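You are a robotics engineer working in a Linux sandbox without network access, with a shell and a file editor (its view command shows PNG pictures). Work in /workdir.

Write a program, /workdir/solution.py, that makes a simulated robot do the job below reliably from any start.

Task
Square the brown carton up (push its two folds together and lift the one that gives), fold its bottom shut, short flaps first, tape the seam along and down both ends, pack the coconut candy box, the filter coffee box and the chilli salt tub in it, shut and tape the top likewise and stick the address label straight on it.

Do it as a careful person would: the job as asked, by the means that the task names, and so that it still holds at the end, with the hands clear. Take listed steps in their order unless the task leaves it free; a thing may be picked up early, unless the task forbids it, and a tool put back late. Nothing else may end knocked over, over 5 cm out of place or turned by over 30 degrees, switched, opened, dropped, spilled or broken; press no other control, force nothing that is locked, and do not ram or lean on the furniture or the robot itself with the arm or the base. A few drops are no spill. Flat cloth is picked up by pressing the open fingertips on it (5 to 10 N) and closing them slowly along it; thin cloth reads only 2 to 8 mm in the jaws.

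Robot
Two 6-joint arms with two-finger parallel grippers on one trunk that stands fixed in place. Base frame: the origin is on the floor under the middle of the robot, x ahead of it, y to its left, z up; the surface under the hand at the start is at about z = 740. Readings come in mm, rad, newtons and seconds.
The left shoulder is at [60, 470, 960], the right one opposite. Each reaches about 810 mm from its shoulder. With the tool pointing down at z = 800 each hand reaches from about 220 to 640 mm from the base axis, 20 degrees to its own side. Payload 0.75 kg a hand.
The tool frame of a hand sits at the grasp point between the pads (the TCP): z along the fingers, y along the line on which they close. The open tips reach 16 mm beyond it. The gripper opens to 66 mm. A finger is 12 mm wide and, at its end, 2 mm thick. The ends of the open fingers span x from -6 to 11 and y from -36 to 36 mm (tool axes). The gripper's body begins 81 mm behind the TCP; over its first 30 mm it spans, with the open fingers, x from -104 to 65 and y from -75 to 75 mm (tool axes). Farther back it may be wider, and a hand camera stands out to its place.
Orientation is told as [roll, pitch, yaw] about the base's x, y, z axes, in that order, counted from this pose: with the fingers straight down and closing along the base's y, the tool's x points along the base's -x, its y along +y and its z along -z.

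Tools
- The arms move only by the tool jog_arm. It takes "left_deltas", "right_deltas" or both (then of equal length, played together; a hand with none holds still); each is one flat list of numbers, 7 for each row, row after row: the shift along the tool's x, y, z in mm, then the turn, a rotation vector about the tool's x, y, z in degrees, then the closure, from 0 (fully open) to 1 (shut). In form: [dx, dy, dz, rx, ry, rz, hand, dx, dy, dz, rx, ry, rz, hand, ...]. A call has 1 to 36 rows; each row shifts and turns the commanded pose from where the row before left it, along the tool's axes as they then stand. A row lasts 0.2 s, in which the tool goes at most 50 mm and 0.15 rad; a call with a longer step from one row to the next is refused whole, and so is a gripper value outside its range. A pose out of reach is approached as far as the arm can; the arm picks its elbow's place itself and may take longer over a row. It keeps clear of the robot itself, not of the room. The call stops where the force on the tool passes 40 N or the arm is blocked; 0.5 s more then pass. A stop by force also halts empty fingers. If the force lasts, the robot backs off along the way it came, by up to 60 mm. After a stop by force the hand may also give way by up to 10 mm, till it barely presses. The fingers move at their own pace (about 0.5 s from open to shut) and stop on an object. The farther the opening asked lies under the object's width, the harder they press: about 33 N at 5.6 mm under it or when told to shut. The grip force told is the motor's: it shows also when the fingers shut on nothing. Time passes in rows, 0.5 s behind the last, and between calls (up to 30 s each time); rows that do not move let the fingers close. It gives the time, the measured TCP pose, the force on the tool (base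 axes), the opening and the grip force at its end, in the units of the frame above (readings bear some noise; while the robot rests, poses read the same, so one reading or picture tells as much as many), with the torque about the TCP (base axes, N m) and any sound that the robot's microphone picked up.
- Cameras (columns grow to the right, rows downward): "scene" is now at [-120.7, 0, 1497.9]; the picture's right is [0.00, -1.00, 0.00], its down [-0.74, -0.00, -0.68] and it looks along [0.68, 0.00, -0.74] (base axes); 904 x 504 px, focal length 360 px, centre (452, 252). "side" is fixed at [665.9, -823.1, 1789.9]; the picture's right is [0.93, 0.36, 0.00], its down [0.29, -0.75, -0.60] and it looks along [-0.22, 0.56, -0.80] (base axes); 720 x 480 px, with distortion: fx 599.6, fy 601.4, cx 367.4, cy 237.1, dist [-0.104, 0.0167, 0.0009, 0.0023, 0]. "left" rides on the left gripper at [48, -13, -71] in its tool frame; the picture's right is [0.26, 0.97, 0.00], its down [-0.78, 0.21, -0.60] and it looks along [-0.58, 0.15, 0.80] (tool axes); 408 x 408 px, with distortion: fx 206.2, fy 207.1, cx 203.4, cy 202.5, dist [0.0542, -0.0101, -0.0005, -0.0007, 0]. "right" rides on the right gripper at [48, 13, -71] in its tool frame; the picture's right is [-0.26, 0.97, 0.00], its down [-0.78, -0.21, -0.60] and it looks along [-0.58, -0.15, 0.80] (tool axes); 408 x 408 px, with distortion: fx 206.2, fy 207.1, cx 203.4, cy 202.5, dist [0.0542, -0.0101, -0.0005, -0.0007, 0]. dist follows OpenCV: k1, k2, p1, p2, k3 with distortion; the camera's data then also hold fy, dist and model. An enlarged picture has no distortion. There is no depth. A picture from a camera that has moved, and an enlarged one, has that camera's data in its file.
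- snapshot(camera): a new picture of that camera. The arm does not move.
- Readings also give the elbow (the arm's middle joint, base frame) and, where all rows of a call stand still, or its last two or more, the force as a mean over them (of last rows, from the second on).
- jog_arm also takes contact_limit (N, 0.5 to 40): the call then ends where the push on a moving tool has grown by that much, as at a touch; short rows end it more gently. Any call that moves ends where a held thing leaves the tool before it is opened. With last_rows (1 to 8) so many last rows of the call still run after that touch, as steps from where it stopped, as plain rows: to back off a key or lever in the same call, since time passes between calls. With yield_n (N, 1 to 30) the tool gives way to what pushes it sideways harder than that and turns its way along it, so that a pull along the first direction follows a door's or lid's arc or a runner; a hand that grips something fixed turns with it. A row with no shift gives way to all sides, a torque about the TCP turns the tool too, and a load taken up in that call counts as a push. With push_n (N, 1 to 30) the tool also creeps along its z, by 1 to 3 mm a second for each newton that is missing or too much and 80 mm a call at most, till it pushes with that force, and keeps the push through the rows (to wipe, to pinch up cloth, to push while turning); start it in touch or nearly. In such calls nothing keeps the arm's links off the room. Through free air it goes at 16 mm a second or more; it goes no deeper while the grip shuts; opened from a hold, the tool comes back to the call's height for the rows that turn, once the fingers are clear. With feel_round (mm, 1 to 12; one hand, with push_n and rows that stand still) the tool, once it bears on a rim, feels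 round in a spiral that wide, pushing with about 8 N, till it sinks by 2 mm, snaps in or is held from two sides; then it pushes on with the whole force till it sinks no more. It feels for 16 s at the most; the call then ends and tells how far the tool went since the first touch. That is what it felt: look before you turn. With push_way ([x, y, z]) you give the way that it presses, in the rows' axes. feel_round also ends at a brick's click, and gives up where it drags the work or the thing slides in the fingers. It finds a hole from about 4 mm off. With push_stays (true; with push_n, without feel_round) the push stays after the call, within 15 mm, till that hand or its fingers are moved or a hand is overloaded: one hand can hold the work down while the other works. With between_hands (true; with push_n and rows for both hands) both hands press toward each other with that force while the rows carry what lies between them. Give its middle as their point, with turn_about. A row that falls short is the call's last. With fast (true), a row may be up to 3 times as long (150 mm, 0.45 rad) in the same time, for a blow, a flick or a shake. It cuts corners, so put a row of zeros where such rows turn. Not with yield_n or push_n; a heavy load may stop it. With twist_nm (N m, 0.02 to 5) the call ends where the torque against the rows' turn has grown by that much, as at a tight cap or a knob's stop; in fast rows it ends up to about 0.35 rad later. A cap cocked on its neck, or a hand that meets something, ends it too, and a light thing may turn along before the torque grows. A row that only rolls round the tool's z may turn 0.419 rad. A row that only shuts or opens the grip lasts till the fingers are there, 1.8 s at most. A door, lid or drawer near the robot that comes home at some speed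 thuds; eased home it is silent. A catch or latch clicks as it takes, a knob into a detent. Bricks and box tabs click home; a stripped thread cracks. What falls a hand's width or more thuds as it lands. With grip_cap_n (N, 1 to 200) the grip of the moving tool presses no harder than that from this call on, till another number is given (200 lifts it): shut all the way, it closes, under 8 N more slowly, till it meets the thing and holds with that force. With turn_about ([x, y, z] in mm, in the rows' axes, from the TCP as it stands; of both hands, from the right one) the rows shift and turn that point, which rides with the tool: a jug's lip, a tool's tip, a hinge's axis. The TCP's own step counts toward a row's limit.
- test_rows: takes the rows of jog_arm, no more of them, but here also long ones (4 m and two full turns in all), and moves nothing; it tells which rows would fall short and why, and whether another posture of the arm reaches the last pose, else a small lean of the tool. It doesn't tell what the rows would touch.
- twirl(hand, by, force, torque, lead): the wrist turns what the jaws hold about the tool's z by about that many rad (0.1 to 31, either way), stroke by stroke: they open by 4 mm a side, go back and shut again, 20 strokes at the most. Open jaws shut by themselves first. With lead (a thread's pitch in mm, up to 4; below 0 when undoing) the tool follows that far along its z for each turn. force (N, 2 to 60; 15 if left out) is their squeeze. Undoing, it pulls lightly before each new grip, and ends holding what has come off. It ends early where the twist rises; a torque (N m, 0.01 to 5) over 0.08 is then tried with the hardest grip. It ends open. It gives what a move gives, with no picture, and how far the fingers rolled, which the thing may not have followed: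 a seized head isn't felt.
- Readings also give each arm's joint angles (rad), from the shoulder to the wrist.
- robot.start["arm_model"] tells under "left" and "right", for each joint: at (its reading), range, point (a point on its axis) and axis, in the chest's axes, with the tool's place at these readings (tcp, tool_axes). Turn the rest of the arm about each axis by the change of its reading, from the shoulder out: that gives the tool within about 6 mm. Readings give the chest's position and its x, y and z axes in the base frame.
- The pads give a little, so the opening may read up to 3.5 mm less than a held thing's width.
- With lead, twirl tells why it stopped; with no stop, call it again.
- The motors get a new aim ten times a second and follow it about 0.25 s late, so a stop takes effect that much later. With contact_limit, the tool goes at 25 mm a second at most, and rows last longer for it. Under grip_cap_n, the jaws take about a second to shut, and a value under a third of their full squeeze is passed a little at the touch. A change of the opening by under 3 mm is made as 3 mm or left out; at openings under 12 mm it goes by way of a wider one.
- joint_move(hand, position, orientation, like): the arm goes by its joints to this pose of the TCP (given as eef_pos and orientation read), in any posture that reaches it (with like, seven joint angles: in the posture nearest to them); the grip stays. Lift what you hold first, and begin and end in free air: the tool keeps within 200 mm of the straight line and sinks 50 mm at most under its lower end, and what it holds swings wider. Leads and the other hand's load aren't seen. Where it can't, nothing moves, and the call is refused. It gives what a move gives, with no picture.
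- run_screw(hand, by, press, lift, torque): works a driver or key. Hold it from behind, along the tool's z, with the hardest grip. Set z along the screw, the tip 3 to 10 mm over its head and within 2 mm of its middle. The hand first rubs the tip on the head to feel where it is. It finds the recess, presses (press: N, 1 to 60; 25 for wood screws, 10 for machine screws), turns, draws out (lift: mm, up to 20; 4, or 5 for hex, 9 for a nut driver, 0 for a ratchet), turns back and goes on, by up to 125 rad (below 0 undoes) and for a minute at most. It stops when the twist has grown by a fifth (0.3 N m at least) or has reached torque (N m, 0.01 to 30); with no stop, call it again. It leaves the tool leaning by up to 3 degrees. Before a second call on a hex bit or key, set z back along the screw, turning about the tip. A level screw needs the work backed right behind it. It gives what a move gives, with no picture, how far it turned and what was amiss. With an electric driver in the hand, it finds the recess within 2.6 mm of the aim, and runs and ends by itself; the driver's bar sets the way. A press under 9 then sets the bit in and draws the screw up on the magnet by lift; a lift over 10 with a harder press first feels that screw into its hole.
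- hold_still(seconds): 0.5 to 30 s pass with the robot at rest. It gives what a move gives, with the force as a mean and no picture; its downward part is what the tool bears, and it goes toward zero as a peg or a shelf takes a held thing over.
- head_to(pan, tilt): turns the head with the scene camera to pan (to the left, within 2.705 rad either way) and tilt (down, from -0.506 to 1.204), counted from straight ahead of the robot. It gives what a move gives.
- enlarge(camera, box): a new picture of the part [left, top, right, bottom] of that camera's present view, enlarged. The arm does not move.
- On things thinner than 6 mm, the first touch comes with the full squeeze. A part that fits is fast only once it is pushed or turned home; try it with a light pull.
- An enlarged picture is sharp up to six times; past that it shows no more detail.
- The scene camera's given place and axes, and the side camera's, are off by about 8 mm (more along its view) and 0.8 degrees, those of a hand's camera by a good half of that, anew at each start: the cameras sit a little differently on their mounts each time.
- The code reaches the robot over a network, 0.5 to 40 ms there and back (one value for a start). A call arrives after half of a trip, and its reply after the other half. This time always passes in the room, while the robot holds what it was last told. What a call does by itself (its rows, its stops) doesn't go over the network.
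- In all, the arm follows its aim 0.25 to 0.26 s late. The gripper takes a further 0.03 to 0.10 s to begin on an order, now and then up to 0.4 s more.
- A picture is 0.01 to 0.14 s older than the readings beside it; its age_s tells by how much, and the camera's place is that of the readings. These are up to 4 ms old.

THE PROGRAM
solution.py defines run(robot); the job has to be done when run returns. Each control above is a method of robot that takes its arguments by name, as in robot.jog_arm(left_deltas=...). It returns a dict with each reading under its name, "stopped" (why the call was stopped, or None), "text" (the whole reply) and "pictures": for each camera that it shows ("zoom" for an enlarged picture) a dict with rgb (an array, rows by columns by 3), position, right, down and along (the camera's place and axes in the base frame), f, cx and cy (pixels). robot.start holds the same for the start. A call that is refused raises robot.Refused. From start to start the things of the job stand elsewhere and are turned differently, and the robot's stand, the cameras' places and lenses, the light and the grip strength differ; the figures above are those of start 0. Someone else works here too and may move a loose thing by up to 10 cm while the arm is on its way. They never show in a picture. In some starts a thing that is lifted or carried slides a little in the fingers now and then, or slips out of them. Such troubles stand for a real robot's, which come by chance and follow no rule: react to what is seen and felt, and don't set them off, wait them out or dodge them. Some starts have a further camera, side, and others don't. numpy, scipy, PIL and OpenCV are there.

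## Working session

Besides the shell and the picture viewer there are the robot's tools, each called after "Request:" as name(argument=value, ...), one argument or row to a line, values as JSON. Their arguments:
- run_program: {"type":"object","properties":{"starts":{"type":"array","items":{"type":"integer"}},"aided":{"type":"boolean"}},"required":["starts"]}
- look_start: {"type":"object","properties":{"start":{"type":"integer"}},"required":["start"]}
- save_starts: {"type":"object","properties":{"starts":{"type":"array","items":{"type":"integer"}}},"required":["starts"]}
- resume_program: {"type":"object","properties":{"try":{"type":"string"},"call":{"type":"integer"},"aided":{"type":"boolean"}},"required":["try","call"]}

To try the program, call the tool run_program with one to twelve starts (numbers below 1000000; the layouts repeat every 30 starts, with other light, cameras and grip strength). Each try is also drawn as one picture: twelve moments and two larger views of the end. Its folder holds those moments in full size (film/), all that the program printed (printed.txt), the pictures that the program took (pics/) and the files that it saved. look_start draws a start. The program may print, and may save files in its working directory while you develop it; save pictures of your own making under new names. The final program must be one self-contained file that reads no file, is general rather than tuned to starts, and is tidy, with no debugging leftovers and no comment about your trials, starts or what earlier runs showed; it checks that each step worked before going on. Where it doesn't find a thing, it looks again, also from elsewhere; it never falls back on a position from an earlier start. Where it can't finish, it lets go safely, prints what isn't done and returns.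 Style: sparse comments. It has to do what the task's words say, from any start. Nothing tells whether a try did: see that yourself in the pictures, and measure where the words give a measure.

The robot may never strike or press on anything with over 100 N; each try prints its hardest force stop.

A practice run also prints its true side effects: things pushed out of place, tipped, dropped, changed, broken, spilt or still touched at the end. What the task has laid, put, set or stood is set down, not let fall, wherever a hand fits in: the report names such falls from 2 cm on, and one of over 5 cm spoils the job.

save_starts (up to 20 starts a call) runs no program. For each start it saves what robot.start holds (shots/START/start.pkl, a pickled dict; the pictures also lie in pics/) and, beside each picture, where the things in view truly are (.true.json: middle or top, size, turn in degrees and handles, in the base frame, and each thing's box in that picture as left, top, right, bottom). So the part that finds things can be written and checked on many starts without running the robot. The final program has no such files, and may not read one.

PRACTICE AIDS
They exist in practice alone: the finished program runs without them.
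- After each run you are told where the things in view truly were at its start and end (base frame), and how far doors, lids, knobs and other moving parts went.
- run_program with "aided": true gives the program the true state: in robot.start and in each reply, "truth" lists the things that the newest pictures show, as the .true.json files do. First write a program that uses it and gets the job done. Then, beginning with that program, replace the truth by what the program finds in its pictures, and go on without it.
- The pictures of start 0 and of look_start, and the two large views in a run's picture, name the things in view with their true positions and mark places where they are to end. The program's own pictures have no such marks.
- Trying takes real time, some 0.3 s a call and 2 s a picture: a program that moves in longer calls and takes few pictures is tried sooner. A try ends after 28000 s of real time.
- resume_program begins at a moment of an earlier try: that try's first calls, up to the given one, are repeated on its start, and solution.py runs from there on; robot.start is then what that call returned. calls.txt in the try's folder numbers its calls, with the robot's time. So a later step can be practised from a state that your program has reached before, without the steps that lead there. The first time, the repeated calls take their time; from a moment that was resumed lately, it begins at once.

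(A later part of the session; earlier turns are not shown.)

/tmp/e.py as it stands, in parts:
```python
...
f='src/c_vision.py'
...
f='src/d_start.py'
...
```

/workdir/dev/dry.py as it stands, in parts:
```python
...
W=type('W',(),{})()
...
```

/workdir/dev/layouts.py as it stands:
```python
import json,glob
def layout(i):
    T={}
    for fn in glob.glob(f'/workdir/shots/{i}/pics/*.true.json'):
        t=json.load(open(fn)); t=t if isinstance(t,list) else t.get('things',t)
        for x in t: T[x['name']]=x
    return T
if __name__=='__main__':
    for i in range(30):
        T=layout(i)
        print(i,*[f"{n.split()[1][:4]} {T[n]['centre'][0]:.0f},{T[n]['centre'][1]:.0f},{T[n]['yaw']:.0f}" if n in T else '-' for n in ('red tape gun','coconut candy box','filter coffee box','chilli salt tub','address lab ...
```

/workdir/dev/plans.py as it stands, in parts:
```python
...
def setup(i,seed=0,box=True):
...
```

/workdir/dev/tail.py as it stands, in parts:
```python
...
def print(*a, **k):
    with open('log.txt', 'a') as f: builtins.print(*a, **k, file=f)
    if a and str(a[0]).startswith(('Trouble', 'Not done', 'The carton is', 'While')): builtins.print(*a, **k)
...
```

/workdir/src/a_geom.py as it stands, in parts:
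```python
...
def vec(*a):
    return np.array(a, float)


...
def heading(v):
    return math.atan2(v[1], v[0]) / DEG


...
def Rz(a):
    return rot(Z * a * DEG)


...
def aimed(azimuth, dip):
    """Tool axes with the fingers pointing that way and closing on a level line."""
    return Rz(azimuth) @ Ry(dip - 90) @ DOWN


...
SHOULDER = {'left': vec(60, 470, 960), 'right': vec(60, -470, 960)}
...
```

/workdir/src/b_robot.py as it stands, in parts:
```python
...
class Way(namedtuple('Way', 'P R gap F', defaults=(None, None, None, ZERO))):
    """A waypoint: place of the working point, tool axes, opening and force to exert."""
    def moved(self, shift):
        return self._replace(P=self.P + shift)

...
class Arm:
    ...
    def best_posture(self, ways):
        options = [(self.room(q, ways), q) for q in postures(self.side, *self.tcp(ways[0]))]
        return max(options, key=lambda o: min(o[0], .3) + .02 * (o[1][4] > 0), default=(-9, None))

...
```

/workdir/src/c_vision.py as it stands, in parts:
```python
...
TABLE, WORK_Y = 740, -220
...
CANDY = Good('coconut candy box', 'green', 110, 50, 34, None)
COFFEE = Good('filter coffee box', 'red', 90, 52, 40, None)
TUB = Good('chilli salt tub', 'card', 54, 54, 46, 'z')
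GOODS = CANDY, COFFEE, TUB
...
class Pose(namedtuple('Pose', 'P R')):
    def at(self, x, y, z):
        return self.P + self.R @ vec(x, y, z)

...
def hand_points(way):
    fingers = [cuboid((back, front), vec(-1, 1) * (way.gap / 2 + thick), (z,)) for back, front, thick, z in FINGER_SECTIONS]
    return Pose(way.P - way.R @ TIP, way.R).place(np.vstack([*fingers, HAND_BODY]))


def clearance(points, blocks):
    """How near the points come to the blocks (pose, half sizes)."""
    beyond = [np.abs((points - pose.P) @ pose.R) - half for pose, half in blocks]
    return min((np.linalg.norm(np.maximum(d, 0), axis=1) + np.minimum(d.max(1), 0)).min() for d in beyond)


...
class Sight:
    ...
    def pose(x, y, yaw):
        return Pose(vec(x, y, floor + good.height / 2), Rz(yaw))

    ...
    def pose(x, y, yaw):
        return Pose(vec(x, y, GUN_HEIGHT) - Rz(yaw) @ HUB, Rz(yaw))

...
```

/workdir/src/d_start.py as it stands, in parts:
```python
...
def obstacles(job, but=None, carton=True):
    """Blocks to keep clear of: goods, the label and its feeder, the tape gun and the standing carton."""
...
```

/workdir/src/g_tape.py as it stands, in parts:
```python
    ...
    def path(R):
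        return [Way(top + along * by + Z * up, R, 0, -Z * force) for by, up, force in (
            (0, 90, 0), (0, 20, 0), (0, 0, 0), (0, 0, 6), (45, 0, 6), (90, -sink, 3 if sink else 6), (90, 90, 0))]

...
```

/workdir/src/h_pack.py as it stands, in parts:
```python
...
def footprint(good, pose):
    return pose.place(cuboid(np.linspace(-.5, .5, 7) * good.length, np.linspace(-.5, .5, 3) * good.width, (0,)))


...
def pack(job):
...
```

```bash
cd /workdir && cat dev/dry.py | head -150; grep -n "def roomiest_place" -A40 src/e_erect.py
```

```text
"""Kinematic dry run: python3 dev/dry.py [layouts]"""
import sys, pickle, inspect, glob, math
sys.path.insert(0,'/workdir/dev')
from layouts import layout
src=''.join(open(f).read() for f in sorted(glob.glob('/workdir/src/[a-z]_*.py')))
exec('\n'.join(l if not l.endswith('# DEV') else '' for l in src.split('\n')))
GUNS=pickle.load(open('/workdir/dev/guns.pkl','rb'))
EDGES=pickle.load(open('/workdir/dev/edges.pkl','rb'))
W=type('W',(),{})()
def where():
    return [f.function for f in inspect.stack(0)[2:] if f.function not in ('go','play','both','shift','grip','<listcomp>','enter','jump','park','row','_row','fake_call','call','<dictcomp>')][0]
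class Dummy:
    def share(s,*a): return 1
def fake_call(rig,tool,**k):
    for a in rig.arms:
        if tool=='jog_arm' and a.side+'_deltas' in k:
            a.motors=a.plan.copy(); a.gap=a.goal.gap
            if a.gap==0:
                names=[f.function for f in inspect.stack(0)]
                if a.side=='right' and ('take_gun' in names or W.job.gun): a.gap=22
                if 'pick' in names or 'put_in' in names or 'hand_over' in names: a.gap=W.good.width-1.5
    return {'text':'','stopped':None}
Rig.call=fake_call
Rig.look=lambda *a,**k: Dummy(); Arm.look=lambda *a: Dummy(); Rig.face=lambda *a: 0
def note(kind,val):
    key=(W.step,W.at,kind); W.notes[key]=min(val,W.notes.get(key,1e9))
def check(arm,q,jump=False):
    job=W.job; p,R=chain(arm.side,q)[:2]
    pts=hand_points(Way(p+R@TIP,R,arm.goal.gap))
    blocks=[(pose,vec(*g[2:5])/2) for g,pose in job.goods.items() if not (W.at in('pick','put_in','hand_over','carrying','drag') and g==W.good or W.at=='drag' or g in job.packed)]
    ob=obstacles(job)[len(job.goods):]
    if W.at!='take_label': blocks+=ob[:2]
    if not job.gun and W.at not in('take_gun','put_gun_back'): blocks+=ob[2:7]
    if blocks: note(arm.side[0]+'-things',clearance(pts,blocks))
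    note(arm.side[0]+'-table',pts[16:,2].min()-TABLE)
    if jump and job.box: note(arm.side[0]+'-jumpbox',clearance(pts,[(Pose(job.box.P+Z*(0 if job.box.P[2]==INVERTED or not job.folded else -40),job.box.R),vec(84,114,W.top if job.box.P[2]==INVERTED or not job.folded else 94))]))
    note(arm.side[0]+'-room',100*min((q-LOW).min(),(HIGH-q).min()))
def _row(arm,way):
    q=arm.joints(way,arm.plan); note(arm.side[0]+'-swing',100*(.5-np.abs(q-arm.plan).max())); arm.plan,arm.goal=q,way; check(arm,q); return [0]*7
Arm.row=_row
_play=Rig.play
def play(rig,*a,**k):
    W.at=where(); return _play(rig,*a,**k)
Rig.play=play
def jump(arm,q):
    W.at=where()+'/jump'; W.top=54 if W.job.folded else 131
    for u in np.linspace(0,1,12)[1:]: check(arm,arm.plan+(q-arm.plan)*u,True)
    arm.plan=q; arm.motors=q.copy(); arm.goal=arm.way_at(q)
Arm.jump=jump
Rig.settle=lambda *a, **k: 0
def resync(arm): arm.plan,arm.goal=arm.motors,arm.now
Arm.resync=resync
def touch_table(job): job.touches=[1]
def jitter(mm,deg): return vec(*W.rng.uniform(-mm,mm,2),0),Rz(W.rng.uniform(-deg,deg))
def see_flat(job):
    if where()=='make_room':
        W.n+=1
        if W.n==3:
            d,R=jitter(7,3); W.flat=Pose(roomiest_place(job)+d,R)
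    job.lying=vec(*W.flat.P[:2],W.flat.yaw,2,0); return W.flat
def see_lying(job,corners,free=0):
    c={(2,8,15):12,(2,20,35,50):22,(40,70,90,112):112,(25,45,75,90,105):91}.get(corners,corners[0])
    job.lying[3]=c; return W.flat,c
def see_box(job,*folds,corner=90):
    job.flaps=folds[-1]
    if W.seen!=(W.step,where()) and where() not in('unmoved','put_in','slide'):
        d,R=jitter(*W.spread); job.box=Pose(vec(*job.work[:2],job.box.P[2])+d,R)
    W.seen=(W.step,where()); return job.box
def see_label(job): return job.label
def see_goods(job): job.goods={g:p for g,p in job.goods.items() if g not in job.packed}
def search(rig,find,near=None,height=0): return W.job.gun_home
def find_held_gun(*a): return vec(W.rng.uniform(12,24),W.rng.uniform(-5,5),-3)
def seam_is_bare(job): return where()=='tape'
def bare_spots(*a): return []
def fit_good(sight,good,*a): W.good=good; return W.job.goods[good],1
_pick=pick
def pick(job,arm,grasp,*a): W.good=grasp.good; W.plan.append(arm.side[0]+grasp.good.colour); _pick(job,arm,grasp,*a)
_drag=drag
def drag(job,good):
    W.plan.append('drag'+good.colour); W.good=good; _drag(job,good); job.goods[good]=Pose(vec(*job.left.goal.P[:2],job.goods[good].P[2]),job.goods[good].R)
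_li=look_inside
def look_inside(job,good):
    try: _li(job,good)
    except AttributeError: pass
    job.packed.append(good); job.carried=None
def find_held_label(*a): return vec(0,0,0,30)
def check_label(job): pass
def dry(i,seed=0,spread=(14,7),steps=None):
    T=layout(i); W.rng=np.random.default_rng(seed*100+i); W.notes={}; W.n=0; W.seen=0; W.spread=spread; W.plan=[]; W.packed={}
    rig=Rig.__new__(Rig); rig.arms=[]
    for side in('left','right'):
        a=Arm.__new__(Arm); a.rig,a.side,a.zero,a.mount,a.point,a.load,a.gap=rig,side,np.zeros(6),ZERO,TIP,(ZERO,ZERO),OPEN
        a.outward=Y if side=='left' else -Y; a.goal=Way(gap=OPEN); a.held=None; a.motors=np.r_[PARKED,RESTING]; a.resync(); rig.arms.append(a)
    rig.left,rig.right=rig.arms; rig.wide=Dummy(); rig.wide.origin=vec(-120,0,1498)
    job=W.job=Job(rig); c=T['brown carton inside']; yaw=c['yaw']+90
    W.flat=Pose(vec(*c.get('top',c.get('centre'))[:2],TABLE)+Rz(yaw)@X*45,Rz(yaw))
    job.edge=EDGES.get(i,255); job.work=vec(np.clip(job.edge+90,365,410),WORK_Y,TABLE)
    g=GUNS[i]; job.gun_home=job.gun_left=Pose(vec(g[0],g[1],GUN_HEIGHT),Rz(g[2]))
    job.goods={g:Pose(vec(*T[g.name]['centre']),Rz(T[g.name]['yaw'])) for g in GOODS}
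    l=T['address label']; job.label=Pose(vec(*l['centre']),Rz(l['yaw']+90))
    out=[]
    for n,(name,step,_) in enumerate(STEPS[1:],1):
        W.step=f'{n}{step.__name__}'
        try: step(job)
        except Failed as e:
            out.append(f'FAIL {W.step} {[f.function for f in inspect.trace()][1:3]} {str(e)[:70]}')
            job.gun=None
            for a in rig.arms: a.point=TIP; a.motors=np.r_[PARKED,RESTING]; a.resync()
            if n<=2: job.box=Pose(vec(*job.work[:2],INVERTED),np.eye(3))
            if n==5: job.box,job.folded=Pose(vec(*job.work[:2],UPRIGHT),np.eye(3)),False
            if n==6: job.goods={}
    lim={'things':3,'table':3,'jumpbox':8,'room':4,'swing':20}
    out+=[f'{s}.{a}.{k}={v:.0f}' for (s,a,k),v in W.notes.items() if v<lim[k[2:]]]
    return out
if __name__=='__main__':
    for i in [int(a) for a in sys.argv[1:]] or range(30):
        print(i,*dry(i),W.plan,sep=' | ',flush=True)
26:def roomiest_place(job):
27-    def worth(P):
28-        flat = Pose(P, np.eye(3))
29-        outline = flat.place(cuboid(range(-131, 132, 26), (113, -274), (5,)))
30-        leaning = flat.place(cuboid(range(-131, 132, 26), (113,), (0,)))
31-        hands = [*beside_folds(flat, 12, 0), chock(flat, 0, 12), chock(flat, 91), chock(flat, 91, 30, 1),
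32-                 *at_ends(Pose(P + Z * 127, flat.R), 130, 5, -90)]
33-        swept = np.vstack([outline, *[leaning + (Y + Z) * d for d in (30, 60, 80)], *map(hand_points, hands)])
34-        room = clearance(swept, obstacles(job))
35-        return min(room, 20) - abs(P[1] + 130) / 20 - abs(P[0] - job.work[0] - 10) / 10
36-
37-    xs = np.arange(max(335, job.edge + 80), 425, 10)
38-    return max((vec(x, y, TABLE) for x in xs for y in range(-220, -59, 5)), key=worth)
39-
40-
41-def make_room(job):
42-    """Slide the flat carton, under two fingertips, to where both folds can be got at."""
43-    rig, goal = job.rig, roomiest_place(job)
44-    print('goal', goal, [round(clearance(hand_points(w), obstacles(job))) for w in beside_folds(Pose(goal, np.eye(3)), 12, 0)])  # DEV
45-
46-    def presses(pose, heights=(TABLE + 16,) * 2, force=ZERO):
47-        dip = np.interp(pose.P[1], (-200, -80), (52, 78))
48-        return (Way(pose.at(0, 80, heights[0] - TABLE), pose.R @ aimed(-60, dip), 0, force),
49-                Way(pose.at(0, -225, heights[1] - TABLE), pose.R @ aimed(45, 88), 0, force))
50-
51-    for attempt in range(4):
52-        flat = see_flat(job)
53-        print('flat', job.lying.round(1), truth_lying(job))  # DEV
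54-        if norm(flat.P - goal) < 12 + 6 * attempt and abs(flat.yaw) < 4 + 2 * attempt:
55-            return
56-        stations = [Pose(flat.P + (goal - flat.P) * u, Rz(flat.yaw * (1 - u))) for u in np.linspace(0, 1, 5)]
57-        drag = unit(goal - flat.P) * 2.5
58-        rig.enter([raised(presses(flat), 95)] + [presses(station) for station in stations])
59-        rig.both(raised(presses(flat), 30))
60-        if norm(see_flat(job).P - flat.P) < 15:
61-            rig.both(presses(flat), presses(flat, force=-Z * 9), step=12)
62-            rig.settle(*rig.arms)
63-            heights = [arm.goal.P[2] for arm in rig.arms]
64-            print('settled', vec(*heights) - TABLE, lags(job))  # DEV
65-            rig.both(*[presses(station, heights, drag - Z * 9) for station in stations], step=12, turn=.05, hold=1)
66-            rig.both(raised(presses(stations[-1]), 10), step=15)
```

```bash
cd /workdir && cat runs/118_start236/printed.txt | cut -c1-400; ls runs/118_start236 runs/118_start236/film; cat dev/dry2.py | head -40
```

```text
Trouble squaring the carton up: stopped in row 23 (left hand): the force on the tool passed its limit at 40 N (the readings are from after the stop); the commanded pose is now the measured one.
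Trouble squaring the carton up: stopped in row 7 (left hand): the force on the tool passed its limit at 40 N (the readings are from after the stop); the commanded pose is now the measured one.
Trouble squaring the carton up: stopped in row 10 (left hand): the force on the tool passed its limit at 44 N (the readings are from after the stop); the commanded pose is now the measured one.
Trouble packing the goods: the left arm has no way through [[553.0, -54.0, 864.0], [553.0, -54.0, 789.0], [553.0, -54.0, 774.0], [484.0, 4.0, 774.0], [484.0, 4.0, 794.0]].
Trouble packing the goods: the left arm has no way through [[553.0, -54.0, 864.0], [553.0, -54.0, 789.0], [553.0, -54.0, 774.0], [484.0, 3.0, 774.0], [484.0, 3.0, 794.0]].
Trouble packing the goods: the left arm has no way through [[553.0, -54.0, 864.0], [553.0, -54.0, 789.0], [553.0, -54.0, 774.0], [484.0, 4.0, 774.0], [484.0, 4.0, 794.0]].
Trouble packing the goods: the left arm has no way through [[553.0, -54.0, 864.0], [553.0, -54.0, 789.0], [553.0, -54.0, 774.0], [484.0, 3.0, 774.0], [484.0, 3.0, 794.0]].
Trouble packing the goods: the left arm has no way through [[553.0, -54.0, 864.0], [553.0, -54.0, 789.0], [553.0, -54.0, 774.0], [484.0, 4.0, 774.0], [484.0, 4.0, 794.0]].
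Trouble packing the goods: the left arm has no way through [[551.0, -54.0, 864.0], [551.0, -54.0, 789.0], [551.0, -54.0, 774.0], [482.0, 4.0, 774.0], [482.0, 4.0, 794.0]].
Trouble packing the goods: the left arm has no way through [[553.0, -54.0, 864.0], [553.0, -54.0, 789.0], [553.0, -54.0, 774.0], [484.0, 3.0, 774.0], [484.0, 3.0, 794.0]].
Trouble packing the goods: the left arm has no way through [[552.0, -54.0, 864.0], [552.0, -54.0, 789.0], [552.0, -54.0, 774.0], [483.0, 4.0, 774.0], [483.0, 4.0, 794.0]].
Not done: packing the goods, folding the top shut, taping the top, sticking the label on.
runs/118_start236:
calls.txt
film
film.png
pics
printed.txt
solution.py

runs/118_start236/film:
00_0s.png
01_24s.png
02_50s.png
03_85s.png
04_111s.png
05_145s.png
06_181s.png
07_225s.png
08_285s.png
09_400s.png
10_494s.png
11_610s.png
import sys; sys.path.insert(0,'/workdir/dev')
from dry import *
a,b=int(sys.argv[1]),int(sys.argv[2])
for i in range(a,b):
    worst={}
    for seed in range(3):
        for o in dry(i,seed):
            if o.startswith('FAIL'): worst[o]=0
            else:
                k,v=o.split('='); worst[k]=min(int(v),worst.get(k,99))
    print(i,*[f'{k}={v}' for k,v in worst.items() if 'room' not in k and 'swing' not in k],sep=' ',flush=True)
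```

```bash
cd /workdir && cat > dev/mc_pack.py <<'EOF'
"""Monte-Carlo of the packing planner with one good displaced by up to 100 mm: python3 dev/mc_pack.py first last seeds"""
import sys, time; sys.path.insert(0,'/workdir/dev')
import dry as D
from dry import *
from plans import setup
def case(i,seed):
    job=setup(i,seed); rng=np.random.default_rng(seed*1000+i)
    good=GOODS[seed%3]
    for _ in range(200):
        p=job.goods[good]; q=Pose(p.P+Rz(rng.uniform(0,360))@X*rng.uniform(50,100),p.R@Rz(rng.uniform(-15,15)))
        if clearance(footprint(good,q),obstacles(job,good))>8 and q.P[0]>job.edge+45: break
    else: return None
    job.goods[good]=q
    t=time.time()
    try: D.pack(job); out='ok'
    except Failed as e: out='FAIL '+str(e)[:60]
    lim={'things':0,'table':3,'jumpbox':8}
    notes=[f'{a}.{k}={v:.0f}' for (s,a,k),v in W.notes.items() if v<lim.get(k[2:],-99)]
    return f'{i} s{seed} {good.colour} {q.P[:2].round()} {out} {" ".join(W.plan)} {notes} {time.time()-t:.0f}s'
if __name__=='__main__':
    a,b,n=map(int,sys.argv[1:4])
    for i in range(a,b):
        for seed in range(n):
            print(case(i,seed),flush=True)
EOF
(timeout 560 python3 dev/mc_pack.py 0 15 6 > /tmp/mc_a.txt 2>&1 &) ; timeout 560 python3 dev/mc_pack.py 15 30 6 > /tmp/mc_b.txt 2>&1; sleep 15; cat /tmp/mc_a.txt /tmp/mc_b.txt | wc -l; grep -h -E "FAIL|drag" /tmp/mc_a.txt /tmp/mc_b.txt | cut -c1-250
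```

```text
180
3 s0 green [534. 132.] ok lred rred rcard draggreen lgreen rgreen [] 1s
4 s3 green [518. 153.] ok lred rred lcard rcard draggreen lgreen rgreen [] 1s
10 s3 green [467. 240.] ok lred rred lcard rcard draggreen lgreen rgreen [] 1s
13 s0 green [549. -51.] FAIL the left arm has no way through [[549.0, -51.0, 864.0], [549 lred rred rcard draggreen [] 0s
17 s0 green [588.  13.] FAIL the left arm has no way through [[588.0, 13.0, 864.0], [588. rred lcard rcard draggreen [] 1s
17 s3 green [612.  21.] FAIL the left arm has no way through [[612.0, 21.0, 864.0], [612. rred lcard rcard draggreen [] 1s
19 s0 green [614.  69.] FAIL the left arm has no way through [[614.0, 69.0, 864.0], [614. lred rred rcard draggreen [] 0s
19 s1 red [354. 361.] ok lred rred rcard draggreen rgreen [] 1s
19 s2 card [442. 140.] ok lred rred lcard rcard draggreen rgreen [] 1s
19 s4 red [410. 234.] ok lred rred rcard draggreen rgreen [] 1s
19 s5 card [432.  34.] ok lred rred rcard draggreen rgreen [] 1s
22 s1 red [656.  37.] FAIL the left arm has no way through [[656.0, 37.0, 870.0], [656. rgreen lcard rcard dragred [] 0s
22 s4 red [620.   8.] FAIL the left arm has no way through [[620.0, 8.0, 870.0], [620.0 rgreen lcard rcard dragred [] 1s
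26 s1 red [421. 119.] ok lred rred lcard rcard draggreen lgreen rgreen [] 1s
26 s2 card [501. 354.] ok rred lcard rcard draggreen lgreen rgreen [] 1s
26 s3 green [563. -11.] FAIL the left arm has no way through [[563.0, -11.0, 864.0], [563 rred lcard rcard draggreen [] 1s
26 s4 red [395. 111.] ok rred lcard rcard draggreen lgreen rgreen [] 1s
26 s5 card [436. 236.] ok rred lcard rcard draggreen lgreen rgreen [] 1s
28 s2 card [668.  59.] FAIL the left arm has no way through [[668.0, 59.0, 876.0], [668. lgreen rgreen lred rred dragcard [] 1s
28 s5 card [607. -18.] FAIL the left arm has no way through [[607.0, -18.0, 876.0], [607 lgreen rgreen lred rred dragcard [] 1s
```

```bash
cd /workdir && grep -n "def hand_points" -B3 -A22 src/*.py | cut -c1-170; grep -n "def clearance" -A12 src/*.py | cut -c1-170; grep -n "^CANDY\|^TUB\|^COFFEE\|^GOODS\|^Good\|UPRIGHT *[,=]" src/*.py | head
```

```text
src/c_vision.py-86-    return Pose(centre, R @ Ry(-90)).place(carton_shape(corner, STRAIGHT, STRAIGHT))
src/c_vision.py-87-
src/c_vision.py-88-
src/c_vision.py:89:def hand_points(way):
src/c_vision.py-90-    fingers = [cuboid((back, front), vec(-1, 1) * (way.gap / 2 + thick), (z,)) for back, front, thick, z in FINGER_SECTIONS]
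src/c_vision.py-91-    return Pose(way.P - way.R @ TIP, way.R).place(np.vstack([*fingers, HAND_BODY]))
src/c_vision.py-92-
src/c_vision.py-93-
src/c_vision.py-94-def clearance(points, blocks):
src/c_vision.py-95-    """How near the points come to the blocks (pose, half sizes)."""
src/c_vision.py-96-    beyond = [np.abs((points - pose.P) @ pose.R) - half for pose, half in blocks]
src/c_vision.py-97-    return min((np.linalg.norm(np.maximum(d, 0), axis=1) + np.minimum(d.max(1), 0)).min() for d in beyond)
src/c_vision.py-98-
src/c_vision.py-99-
src/c_vision.py-100-def finger_shape(side, gap, length=1., margin=0.):
src/c_vision.py-101-    tip = cuboid((-margin, 6 + margin), (-margin, 1 + margin), (16 + margin,))
src/c_vision.py-102-    root = cuboid((-9 - margin, 14 + margin), (-margin, 9.5 + margin), (-8,))
src/c_vision.py-103-    return (np.vstack([tip, tip + (root - tip) * length]) + Y * gap / 2) * vec(1, side, 1)
src/c_vision.py-104-
src/c_vision.py-105-
src/c_vision.py-106-# ---------------------------------------------------------------- vision
src/c_vision.py-107-
src/c_vision.py-108-def find_table_colour(rgb):
src/c_vision.py-109-    """The table is the bluest thing in view."""
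src/c_vision.py-110-    logs = np.log(cv2.GaussianBlur(rgb.astype(np.float32), (0, 0), 1.5) + 4).reshape(-1, 3)
src/c_vision.py-111-    logs = logs[logs[:, 2] > np.percentile(logs[:, 2], 80) - .6]
src/c_vision.py:94:def clearance(points, blocks):
src/c_vision.py-95-    """How near the points come to the blocks (pose, half sizes)."""
src/c_vision.py-96-    beyond = [np.abs((points - pose.P) @ pose.R) - half for pose, half in blocks]
src/c_vision.py-97-    return min((np.linalg.norm(np.maximum(d, 0), axis=1) + np.minimum(d.max(1), 0)).min() for d in beyond)
src/c_vision.py-98-
src/c_vision.py-99-
src/c_vision.py-100-def finger_shape(side, gap, length=1., margin=0.):
src/c_vision.py-101-    tip = cuboid((-margin, 6 + margin), (-margin, 1 + margin), (16 + margin,))
src/c_vision.py-102-    root = cuboid((-9 - margin, 14 + margin), (-margin, 9.5 + margin), (-8,))
src/c_vision.py-103-    return (np.vstack([tip, tip + (root - tip) * length]) + Y * gap / 2) * vec(1, side, 1)
src/c_vision.py-104-
src/c_vision.py-105-
src/c_vision.py-106-# ---------------------------------------------------------------- vision
src/c_vision.py:24:Good = namedtuple('Good', 'name colour length width height axis')
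src/c_vision.py:25:CANDY = Good('coconut candy box', 'green', 110, 50, 34, None)
src/c_vision.py:26:COFFEE = Good('filter coffee box', 'red', 90, 52, 40, None)
src/c_vision.py:27:TUB = Good('chilli salt tub', 'card', 54, 54, 46, 'z')
src/c_vision.py:28:GOODS = CANDY, COFFEE, TUB
src/e_erect.py:172:INVERTED, UPRIGHT = TABLE + LONG_HINGE + FLAP, TABLE + LONG_HINGE + BOARD
```

View /workdir/runs/118_start236/film/11_610s.png

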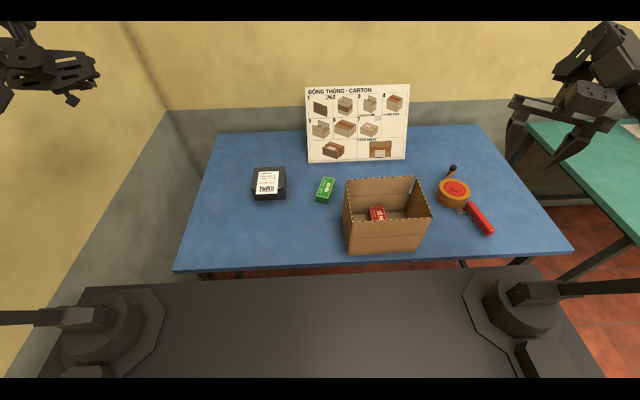

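```bash
cd /workdir && grep -n "HAND_BODY *=\|FINGER_SECTIONS *=" -A3 src/*.py | cut -c1-200; grep -n "def aimed" -A6 src/a_geom.py; cat > /tmp/reach.py <<'EOF'
import sys; sys.path.insert(0,'/workdir/dev')
from dry import *
from plans import setup
for i,good,x,y in [(13,CANDY,549,-51),(17,CANDY,588,13),(17,CANDY,612,21),(19,CANDY,614,69),(22,COFFEE,656,37),(22,COFFEE,620,8),(26,CANDY,558,-53),(28,TUB,668,59),(28,TUB,607,-18)]:
    job=setup(i); p=job.goods[good]; pose=Pose(vec(x,y,p.P[2]),p.R); job.goods={good:pose}; blocks=obstacles(job,good)
    out=[]
    for arm in job.rig.arms:
      for dip in (75,62,52,44,36,28):
        top=Way(pose.at(0,0,good.height/2),aimed(heading(pose.P-SHOULDER[arm.side]),dip),16)
        r=arm.best_posture([top.moved(Z*90),top])[0]
        pts=hand_points(top)
        out.append(f'{arm.side[0]}{dip}:{r:.2f}/{clearance(pts,blocks):.0f}/{pts[16:,2].min()-TABLE:.0f}')
    print(i,x,y,*out)
EOF
python3 /tmp/reach.py
```

```text
src/c_vision.py:30:HAND_BODY = np.vstack([cuboid((-37, 20), range(-75, 76, 30), (-75, -97)), cuboid((-100, -70), (-22, 22), (-94,)),
src/c_vision.py-31-                       cuboid((-113, 60), (-22, 22), (-117,)), cuboid((60,), (0,), (-75,)),
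src/c_vision.py-32-                       cuboid((-35, 35), (-35, 35), (-140, -200))])
src/c_vision.py:33:FINGER_SECTIONS = (0, 6, 2, 16), (-4, 9, 7, 6), (-8, 12, 12, -4), (-17, 20, 22, -27), (-27, 27, 26, -50)
src/c_vision.py-34-
src/c_vision.py-35-
src/c_vision.py-36-class Pose(namedtuple('Pose', 'P R')):
86:def aimed(azimuth, dip):
87-    """Tool axes with the fingers pointing that way and closing on a level line."""
88-    return Rz(azimuth) @ Ry(dip - 90) @ DOWN
89-
90-
91-def cuboid(xs, ys, zs):
92-    return np.array([(x, y, z) for x in xs for y in ys for z in zs], float)
13 549 -51 l75:-9.00/32/92 l62:-9.00/32/81 l52:0.09/30/71 l44:0.16/31/56 l36:0.19/37/41 l28:0.19/30/26 r75:0.03/17/92 r62:0.30/-4/81 r52:0.37/-15/71 r44:0.39/-28/56 r36:0.39/-48/41 r28:0.36/-56/26
17 588 13 l75:-9.00/47/92 l62:-9.00/33/81 l52:0.17/20/71 l44:0.23/10/56 l36:0.24/4/41 l28:0.23/-6/26 r75:-9.00/76/92 r62:-9.00/59/81 r52:0.08/34/71 r44:0.16/21/56 r36:0.19/10/41 r28:0.18/2/26
17 612 21 l75:-9.00/41/92 l62:-9.00/29/81 l52:0.11/17/71 l44:0.18/7/56 l36:0.20/-4/41 l28:0.20/-10/26 r75:-9.00/68/92 r62:-9.00/77/81 r52:-9.00/47/71 r44:0.04/31/56 r36:0.10/21/41 r28:0.10/12/26
19 614 69 l75:-9.00/-0/92 l62:0.12/-6/81 l52:0.24/-9/71 l44:0.28/-15/56 l36:0.29/-25/41 l28:0.27/-34/26 r75:-9.00/11/92 r62:-9.00/17/81 r52:-9.00/21/71 r44:-9.00/24/56 r36:-0.15/27/41 r28:-0.06/30/26
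22 656 37 l75:-9.00/22/98 l62:-9.00/9/87 l52:-9.00/-1/77 l44:0.06/-4/62 l36:0.12/-6/47 l28:0.13/-26/32 r75:-9.00/34/98 r62:-9.00/41/87 r52:-9.00/46/77 r44:-9.00/50/62 r36:-9.00/52/47 r28:-0.12/40/32
22 620 8 l75:-9.00/43/98 l62:-9.00/32/87 l52:0.02/23/77 l44:0.12/13/62 l36:0.16/-5/47 l28:0.16/-10/32 r75:-9.00/62/98 r62:-9.00/69/87 r52:-9.00/42/77 r44:0.07/23/62 r36:0.12/11/47 r28:0.13/3/32
26 558 -53 l75:-9.00/35/92 l62:-9.00/40/81 l52:0.04/35/71 l44:0.13/35/56 l36:0.16/27/41 l28:0.16/21/26 r75:-9.00/24/92 r62:0.28/4/81 r52:0.36/-6/71 r44:0.38/-28/56 r36:0.38/-48/41 r28:0.35/-56/26
28 668 59 l75:-9.00/94/104 l62:-9.00/74/93 l52:-9.00/59/83 l44:0.09/47/68 l36:0.14/34/53 l28:0.15/24/38 r75:-9.00/103/104 r62:-9.00/116/93 r52:-9.00/111/83 r44:-9.00/92/68 r36:-9.00/76/53 r28:-9.00/64/38
28 607 -18 l75:-9.00/91/104 l62:-9.00/90/93 l52:-9.00/91/83 l44:0.10/90/68 l36:0.15/91/53 l28:0.15/80/38 r75:-9.00/84/104 r62:-9.00/54/93 r52:0.14/16/83 r44:0.21/-2/68 r36:0.23/-12/53 r28:0.23/-20/38
```

```bash
cd /workdir && cat src/e_erect.py | sed -n 1,170p
```

```text
# ---------------------------------------------------------------- squaring the carton up

CRACKED, SQUARE = 10, 80


def see_lying(job, corners, free=(0, 1, 2, 3)):
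    guess = [np.r_[job.lying[:3], corner, 0] for corner in corners]
    job.lying = find_lying(job.rig.look(vec(job.lying[0], job.lying[1] - 40, TABLE + 60), 420), guess, list(free))
    print('lying', job.lying.round(1), truth_lying(job))  # DEV
    return Pose(vec(*job.lying[:2], TABLE), Rz(job.lying[2])), job.lying[3]


def at_folds(flat, force, angle, lean, radius=164):
    """The left fingertips at the left fold, the right ones at the right fold when its wall has risen by that angle."""
    anchor, P = flat.at(0, 113, 0), flat.at(0, -110 - radius * cos(angle), 1 + radius * sin(angle))
    return (Way(anchor, flat.R @ frame(vec(0, -sin(24), -cos(24)), -X), 0, flat.R @ vec(0, -force, -6)),
            Way(P, flat.R @ aimed(90, 90 - lean), 0, unit(anchor - P) * force))


def beside_folds(flat, by, z):
    return [Way(w.P + flat.R @ vec(0, by * s, z), w.R, 0) for w, s in zip(at_folds(flat, 0, 0, 28), (1, -1))]


def roomiest_place(job):
    def worth(P):
        flat = Pose(P, np.eye(3))
        outline = flat.place(cuboid(range(-131, 132, 26), (113, -274), (5,)))
        leaning = flat.place(cuboid(range(-131, 132, 26), (113,), (0,)))
        hands = [*beside_folds(flat, 12, 0), chock(flat, 0, 12), chock(flat, 91), chock(flat, 91, 30, 1),
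                 *at_ends(Pose(P + Z * 127, flat.R), 130, 5, -90)]
        swept = np.vstack([outline, *[leaning + (Y + Z) * d for d in (30, 60, 80)], *map(hand_points, hands)])
        room = clearance(swept, obstacles(job))
        return min(room, 20) - abs(P[1] + 130) / 20 - abs(P[0] - job.work[0] - 10) / 10

    xs = np.arange(max(335, job.edge + 80), 425, 10)
    return max((vec(x, y, TABLE) for x in xs for y in range(-220, -59, 5)), key=worth)


def make_room(job):
    """Slide the flat carton, under two fingertips, to where both folds can be got at."""
    rig, goal = job.rig, roomiest_place(job)
    print('goal', goal, [round(clearance(hand_points(w), obstacles(job))) for w in beside_folds(Pose(goal, np.eye(3)), 12, 0)])  # DEV

    def presses(pose, heights=(TABLE + 16,) * 2, force=ZERO):
        dip = np.interp(pose.P[1], (-200, -80), (52, 78))
        return (Way(pose.at(0, 80, heights[0] - TABLE), pose.R @ aimed(-60, dip), 0, force),
                Way(pose.at(0, -225, heights[1] - TABLE), pose.R @ aimed(45, 88), 0, force))

    for attempt in range(4):
        flat = see_flat(job)
        print('flat', job.lying.round(1), truth_lying(job))  # DEV
        if norm(flat.P - goal) < 12 + 6 * attempt and abs(flat.yaw) < 4 + 2 * attempt:
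            return
        stations = [Pose(flat.P + (goal - flat.P) * u, Rz(flat.yaw * (1 - u))) for u in np.linspace(0, 1, 5)]
        drag = unit(goal - flat.P) * 2.5
        rig.enter([raised(presses(flat), 95)] + [presses(station) for station in stations])
        rig.both(raised(presses(flat), 30))
        if norm(see_flat(job).P - flat.P) < 15:
            rig.both(presses(flat), presses(flat, force=-Z * 9), step=12)
            rig.settle(*rig.arms)
            heights = [arm.goal.P[2] for arm in rig.arms]
            print('settled', vec(*heights) - TABLE, lags(job))  # DEV
            rig.both(*[presses(station, heights, drag - Z * 9) for station in stations], step=12, turn=.05, hold=1)
            rig.both(raised(presses(stations[-1]), 10), step=15)
        rig.withdraw()
    raise Failed('the flat carton did not slide')


def crack(job):
    """Push the two folds together and lift the right one until the walls have parted."""
    rig, left = job.rig, job.left
    flat = see_flat(job)

    def pairs(*stages):
        return [at_folds(flat, *stage) for stage in stages]

    rig.enter([beside_folds(flat, 14, 130), beside_folds(flat, 14, 0), *pairs((0, 12, 4), (0, 66, 15))])
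    rig.both(beside_folds(flat, 14, 45))
    if norm(see_flat(job).P - flat.P) > 8:
        raise Failed('the carton has been moved')
    rig.both(beside_folds(flat, 14, 12), step=15)
    if not job.touches:
        touch_table(job)
        rig.both([Way(arm.now.P + Z * 3) for arm in rig.arms])
        flat = see_flat(job)
    rig.both(beside_folds(flat, 12, 2.5), beside_folds(flat, -2, 2), *pairs((10, 0, 28)), step=4)
    print('pushed', lags(job))  # DEV
    rig.both(*pairs((10, 12, 28)), step=10)
    for sweep in range(6):
        rig.both(*pairs(*[(16 + 2 * sweep, 12, lean) for lean in np.linspace(30, 4, 16)[::1 - sweep % 2 * 2]]), turn=.05)
        print('sweep', sweep, lags(job))  # DEV
        if left.now.P[1] < left.goal.P[1] - 18:
            break
        if see_lying(job, (2, 8, 15), range(5))[1] > 8:
            rig.both(*pairs((12, 25, 15), (8, 40, 15), (6, 55, 15), (5, 66, 15)), step=15, hold=8)
            print('top', lags(job), truth_lying(job))  # DEV
            rig.both(*pairs((5, 55, 15), (4, 40, 15), (3, 28, 15), (0, 24, 15, 185)), step=15)
            job.right.shift(flat.R @ vec(0, -20, 30))
            if see_lying(job, (2, 20, 35, 50))[1] < CRACKED:
                raise Failed('the carton fell flat again')
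            return
    rig.both(*pairs((5, 0, 28)), beside_folds(flat, 14, 10), step=10)
    raise Failed('the folds did not give')


def notch(wall, angle, beyond=0, push=0, down=0):
    """The right hand astride the raised fold, pushing it towards the left fold and down.

    The fingers open as the corner does, for their tips would not slide on it.
    """
    fold = wall.at(0, -113 - (160 + beyond) * cos(angle), 6 + (160 + beyond) * sin(angle))
    slope = max(angle, 58)
    upper, lower = wall.R @ Y * 42, wall.R @ vec(0, cos(slope), -sin(slope)) * 22
    R = frame(np.cross(upper - lower, wall.R @ X), wall.R @ -X)
    return Way(fold + (upper + lower) / 2, R, norm(upper - lower), unit(wall.at(0, HALF_LENGTH, 0) - fold) * push - Z * down)


def chock(wall, angle, away=0, up=0, push=0):
    """The left fingertips behind the left fold, leaning out of the way of its wall."""
    z = np.interp(angle, (62, 91), (1.5, 12))
    return Way(wall.at(0, 117 + away, z + up), wall.R @ aimed(-90, min(70, 147 - angle)) @ Rz(180), 40,
               wall.R @ vec(0, 1, .6 * (angle < 65)) * -push)


def square(job):
    """Raise the wall well past upright and keep it there a while, so that it springs back to square."""
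    rig, left, right = job.rig, job.left, job.right
    rig.withdraw()
    wall, corner = see_lying(job, (job.lying[3],))
    first = notch(wall, corner, 4)
    near = chock(wall, corner, 12, 14), first.moved(wall.R @ vec(0, -30, 15))
    rise = [(chock(wall, angle, push=push), notch(wall, angle, 0, push, down)) for angle, push, down in (
        (30, 10, 0), (42, 8, 0), (52, 6, 0), (62, 5, 1), (72, 5, 2), (82, 5, 2), (91, 5, 3), (91, 5, 14)) if angle > corner]
    upright = chock(wall, 91, 30, 1), notch(wall, 100, 0, 2, 15)
    over = [notch(wall, angle, 0, 1, down) for angle, down in ((112, 12), (124, 9), (136, 7))]
    back = [notch(wall, *stage).opened(62) for stage in ((122, 6), (110, 11), (95, 20), (85, 35), (75, 70))]
    rig.enter([raised(near, 80)] + rise + [upright])
    if norm(see_lying(job, (corner,))[0].P - wall.P) > 8:
        raise Failed('the carton has been moved')
    rig.both(near)
    rig.both((chock(wall, corner, 10, 2), first), (chock(wall, corner, push=3), first), step=7)
    rig.both(*rise, step=12)
    print('risen', lags(job), truth_lying(job))  # DEV
    rig.both(upright, step=12)
    print('upright', lags(job), truth_lying(job))  # DEV
    left.go(chock(wall, 91, 45, 40), chock(wall, 91, 110, 110), step=20)
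    left.park()
    right.go(over[0], step=12)
    print('past', lags(job))  # DEV
    if see_lying(job, (40, 70, 90, 112))[1] > 100:
        right.go(*over[1:], step=12)
        rig.wait(8)
        print('over', lags(job), truth_lying(job))  # DEV
        right.go(*back[:2], step=15)
    right.go(*back[2:], step=15)
    if see_lying(job, (25, 45, 75, 90, 105))[1] < SQUARE:
        raise Failed('the carton is not square')


def square_up(job):
    if not job.tries or see_lying(job, (2, 20, 45, 70, 95))[1] < CRACKED:
        make_room(job)
        crack(job)
    if job.lying[3] < SQUARE:
        square(job)


# ---------------------------------------------------------------- standing and turning the carton
```

```bash
cd /workdir && python3 dev/plans.py 2>&1 | cut -c1-200
```

```text
0 False False
  drag to [485.  10. 757.] False True
3 False False
  drag to [485.  13. 757.] False True
6 False False
  drag to [485.  16. 757.] False True
0 [ 335. -135.] left hand: goods [15, 112, 13] feeder 8 | right: gun 18 outline 13
1 [ 365. -180.] left hand: goods [12, 8, 95] feeder 46 | right: gun 8 outline 11
2 [ 375. -160.] left hand: goods [1, 7, 109] feeder 43 | right: gun 18 outline 0
3 [364. -90.] left hand: goods [18, 54, 7] feeder 71 | right: gun 24 outline 47
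4 [379. -60.] left hand: goods [31, 11, 31] feeder 64 | right: gun 48 outline 68
5 [ 375. -130.] left hand: goods [6, 11, 55] feeder 39 | right: gun 8 outline 34
6 [376. -95.] left hand: goods [12, 18, 151] feeder 97 | right: gun 8 outline 10
7 [ 395. -170.] left hand: goods [11, 13, 108] feeder 19 | right: gun 14 outline 44
8 [ 378. -115.] left hand: goods [12, 128, 19] feeder 62 | right: gun 14 outline 29
9 [ 377. -135.] left hand: goods [12, 32, 27] feeder 23 | right: gun 15 outline 26
10 [ 352. -115.] left hand: goods [20, 91, 155] feeder 82 | right: gun 24 outline 35
11 [ 420. -140.] left hand: goods [15, 66, 20] feeder 99 | right: gun 44 outline 85
12 [ 355. -160.] left hand: goods [8, 80, 126] feeder 42 | right: gun 7 outline 23
13 [ 355. -155.] left hand: goods [32, 57, 5] feeder 31 | right: gun 7 outline 33
14 [ 375. -105.] left hand: goods [12, 88, 41] feeder 23 | right: gun 14 outline 62
15 [ 354. -130.] left hand: goods [10, 24, 54] feeder 99 | right: gun 9 outline 29
16 [ 372. -130.] left hand: goods [24, 71, 90] feeder 51 | right: gun 26 outline 56
17 [ 347. -160.] left hand: goods [76, 9, 46] feeder 117 | right: gun 47 outline 19
18 [378. -85.] left hand: goods [19, 51, 18] feeder 77 | right: gun 17 outline 30
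19 [ 345. -140.] left hand: goods [76, 69, 5] feeder 80 | right: gun 8 outline 20
20 [ 347. -175.] left hand: goods [23, 125, 85] feeder 189 | right: gun 26 outline 28
21 [ 371. -160.] left hand: goods [8, 7, 123] feeder 64 | right: gun 16 outline 32
22 [ 350. -170.] left hand: goods [16, 81, 111] feeder 87 | right: gun 16 outline 25
23 [ 380. -115.] left hand: goods [81, 18, 20] feeder 60 | right: gun 18 outline 38
24 [ 371. -210.] left hand: goods [13, 94, 174] feeder 155 | right: gun 9 outline 6
25 [ 375. -130.] left hand: goods [6, 88, 20] feeder 11 | right: gun 8 outline 57
26 [ 374. -170.] left hand: goods [69, 6, 117] feeder 68 | right: gun 19 outline 32
27 [ 335. -215.] left hand: goods [12, 216, 122] feeder 11 | right: gun 29 outline 14
28 [365. -80.] left hand: goods [17, 92, 90] feeder 79 | right: gun 19 outline 51
29 [ 377. -115.] left hand: goods [14, 88, 19] feeder 32 | right: gun 38 outline 34
```

```bash
cd /workdir && sed -n 1,140p runs/118_start236/calls.txt | cut -c1-110 | awk 'NR>50' | head -110; ls runs/118_start236/pics | sed -n 15,50p
```

```text
51 55.4 s joint_move
52 57.5 s joint_move
53 58.7 s jog_arm
54 59.8 s joint_move
55 61.3 s joint_move
56 62.5 s jog_arm
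57 63.4 s jog_arm
58 63.5 s enlarge
59 65.5 s jog_arm
60 66.2 s jog_arm
61 68.8 s jog_arm
62 69.9 s jog_arm
63 72.0 s jog_arm
64 74.0 s joint_move
65 76.1 s jog_arm
66 77.3 s joint_move
67 77.4 s enlarge
68 77.7 s enlarge
69 79.4 s joint_move
70 81.2 s joint_move
71 82.1 s jog_arm
72 84.0 s joint_move
73 85.2 s joint_move
74 86.0 s jog_arm
75 87.1 s jog_arm
76 87.1 s enlarge
77 88.6 s jog_arm
78 89.3 s jog_arm
79 90.0 s jog_arm
80 90.8 s jog_arm
81 91.5 s jog_arm
82 92.2 s jog_arm
83 93.0 s jog_arm
84 94.5 s jog_arm
85 94.5 s enlarge
86 98.3 s jog_arm
87 99.6 s jog_arm
88 103.6 s jog_arm
89 103.6 s enlarge
90 108.5 s jog_arm
91 111.3 s jog_arm
92 112.2 s jog_arm
93 112.2 s enlarge
94 114.9 s jog_arm
95 116.8 s joint_move
96 118.9 s jog_arm
97 119.9 s joint_move
98 120.0 s enlarge
99 122.0 s joint_move
100 123.9 s joint_move
101 124.6 s jog_arm
102 126.3 s joint_move
103 127.5 s joint_move
104 128.8 s jog_arm
105 128.8 s enlarge
106 130.0 s jog_arm
107 131.9 s jog_arm
108 137.0 s jog_arm
109 139.1 s jog_arm
110 140.8 s joint_move
111 143.0 s jog_arm
112 144.0 s joint_move
113 144.1 s enlarge
114 144.5 s enlarge
115 145.6 s joint_move
116 147.4 s joint_move
117 148.2 s jog_arm
118 149.3 s joint_move
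119 150.5 s joint_move
120 151.8 s jog_arm
121 151.8 s enlarge
122 153.0 s jog_arm
123 154.8 s jog_arm
124 157.0 s jog_arm
125 158.8 s joint_move
126 160.9 s jog_arm
127 162.0 s joint_move
128 162.0 s enlarge
129 162.4 s enlarge
130 163.4 s joint_move
131 165.2 s joint_move
132 165.9 s jog_arm
133 166.8 s joint_move
134 167.9 s joint_move
135 168.7 s jog_arm
136 168.7 s enlarge
137 169.9 s jog_arm
138 172.0 s jog_arm
139 174.3 s jog_arm
140 176.5 s jog_arm
012_zoom.json
012_zoom.png
014_zoom.json
014_zoom.png
017_zoom.json
017_zoom.png
019_zoom.json
019_zoom.png
021_zoom.json
021_zoom.png
024_zoom.json
024_zoom.png
030_zoom.json
030_zoom.png
032_zoom.json
032_zoom.png
035_zoom.json
035_zoom.png
037_zoom.json
037_zoom.png
039_zoom.json
039_zoom.png
041_zoom.json
041_zoom.png
044_zoom.json
044_zoom.png
046_zoom.json
046_zoom.png
050_zoom.json
050_zoom.png
051_zoom.json
051_zoom.png
052_zoom.json
052_zoom.png
053_zoom.json
053_zoom.png
```

```bash
cd /workdir && python3 - <<'EOF'
from PIL import Image
import glob
fs=[f for f in sorted(glob.glob('runs/118_start236/pics/*_zoom.png')) if 49<=int(f.split('/')[-1][:3])<=165]
print([f.split('/')[-1][:3] for f in fs])
fs=fs[:20]
W=400
ims=[Image.open(f).convert('RGB') for f in fs]
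ims=[im.resize((W,int(W*504/904))) for im in ims]
m=Image.new('RGB',(W*4,ims[0].height*((len(ims)+3)//4)))
for i,im in enumerate(ims): m.paste(im,(i%4*W,i//4*im.height))
m.save('v/m.png')
EOF
```

```text
['050', '051', '052', '053', '054', '055', '056', '057', '067', '078', '079', '089', '099', '105', '110', '116', '124', '133', '134', '142', '151', '152', '159']
```

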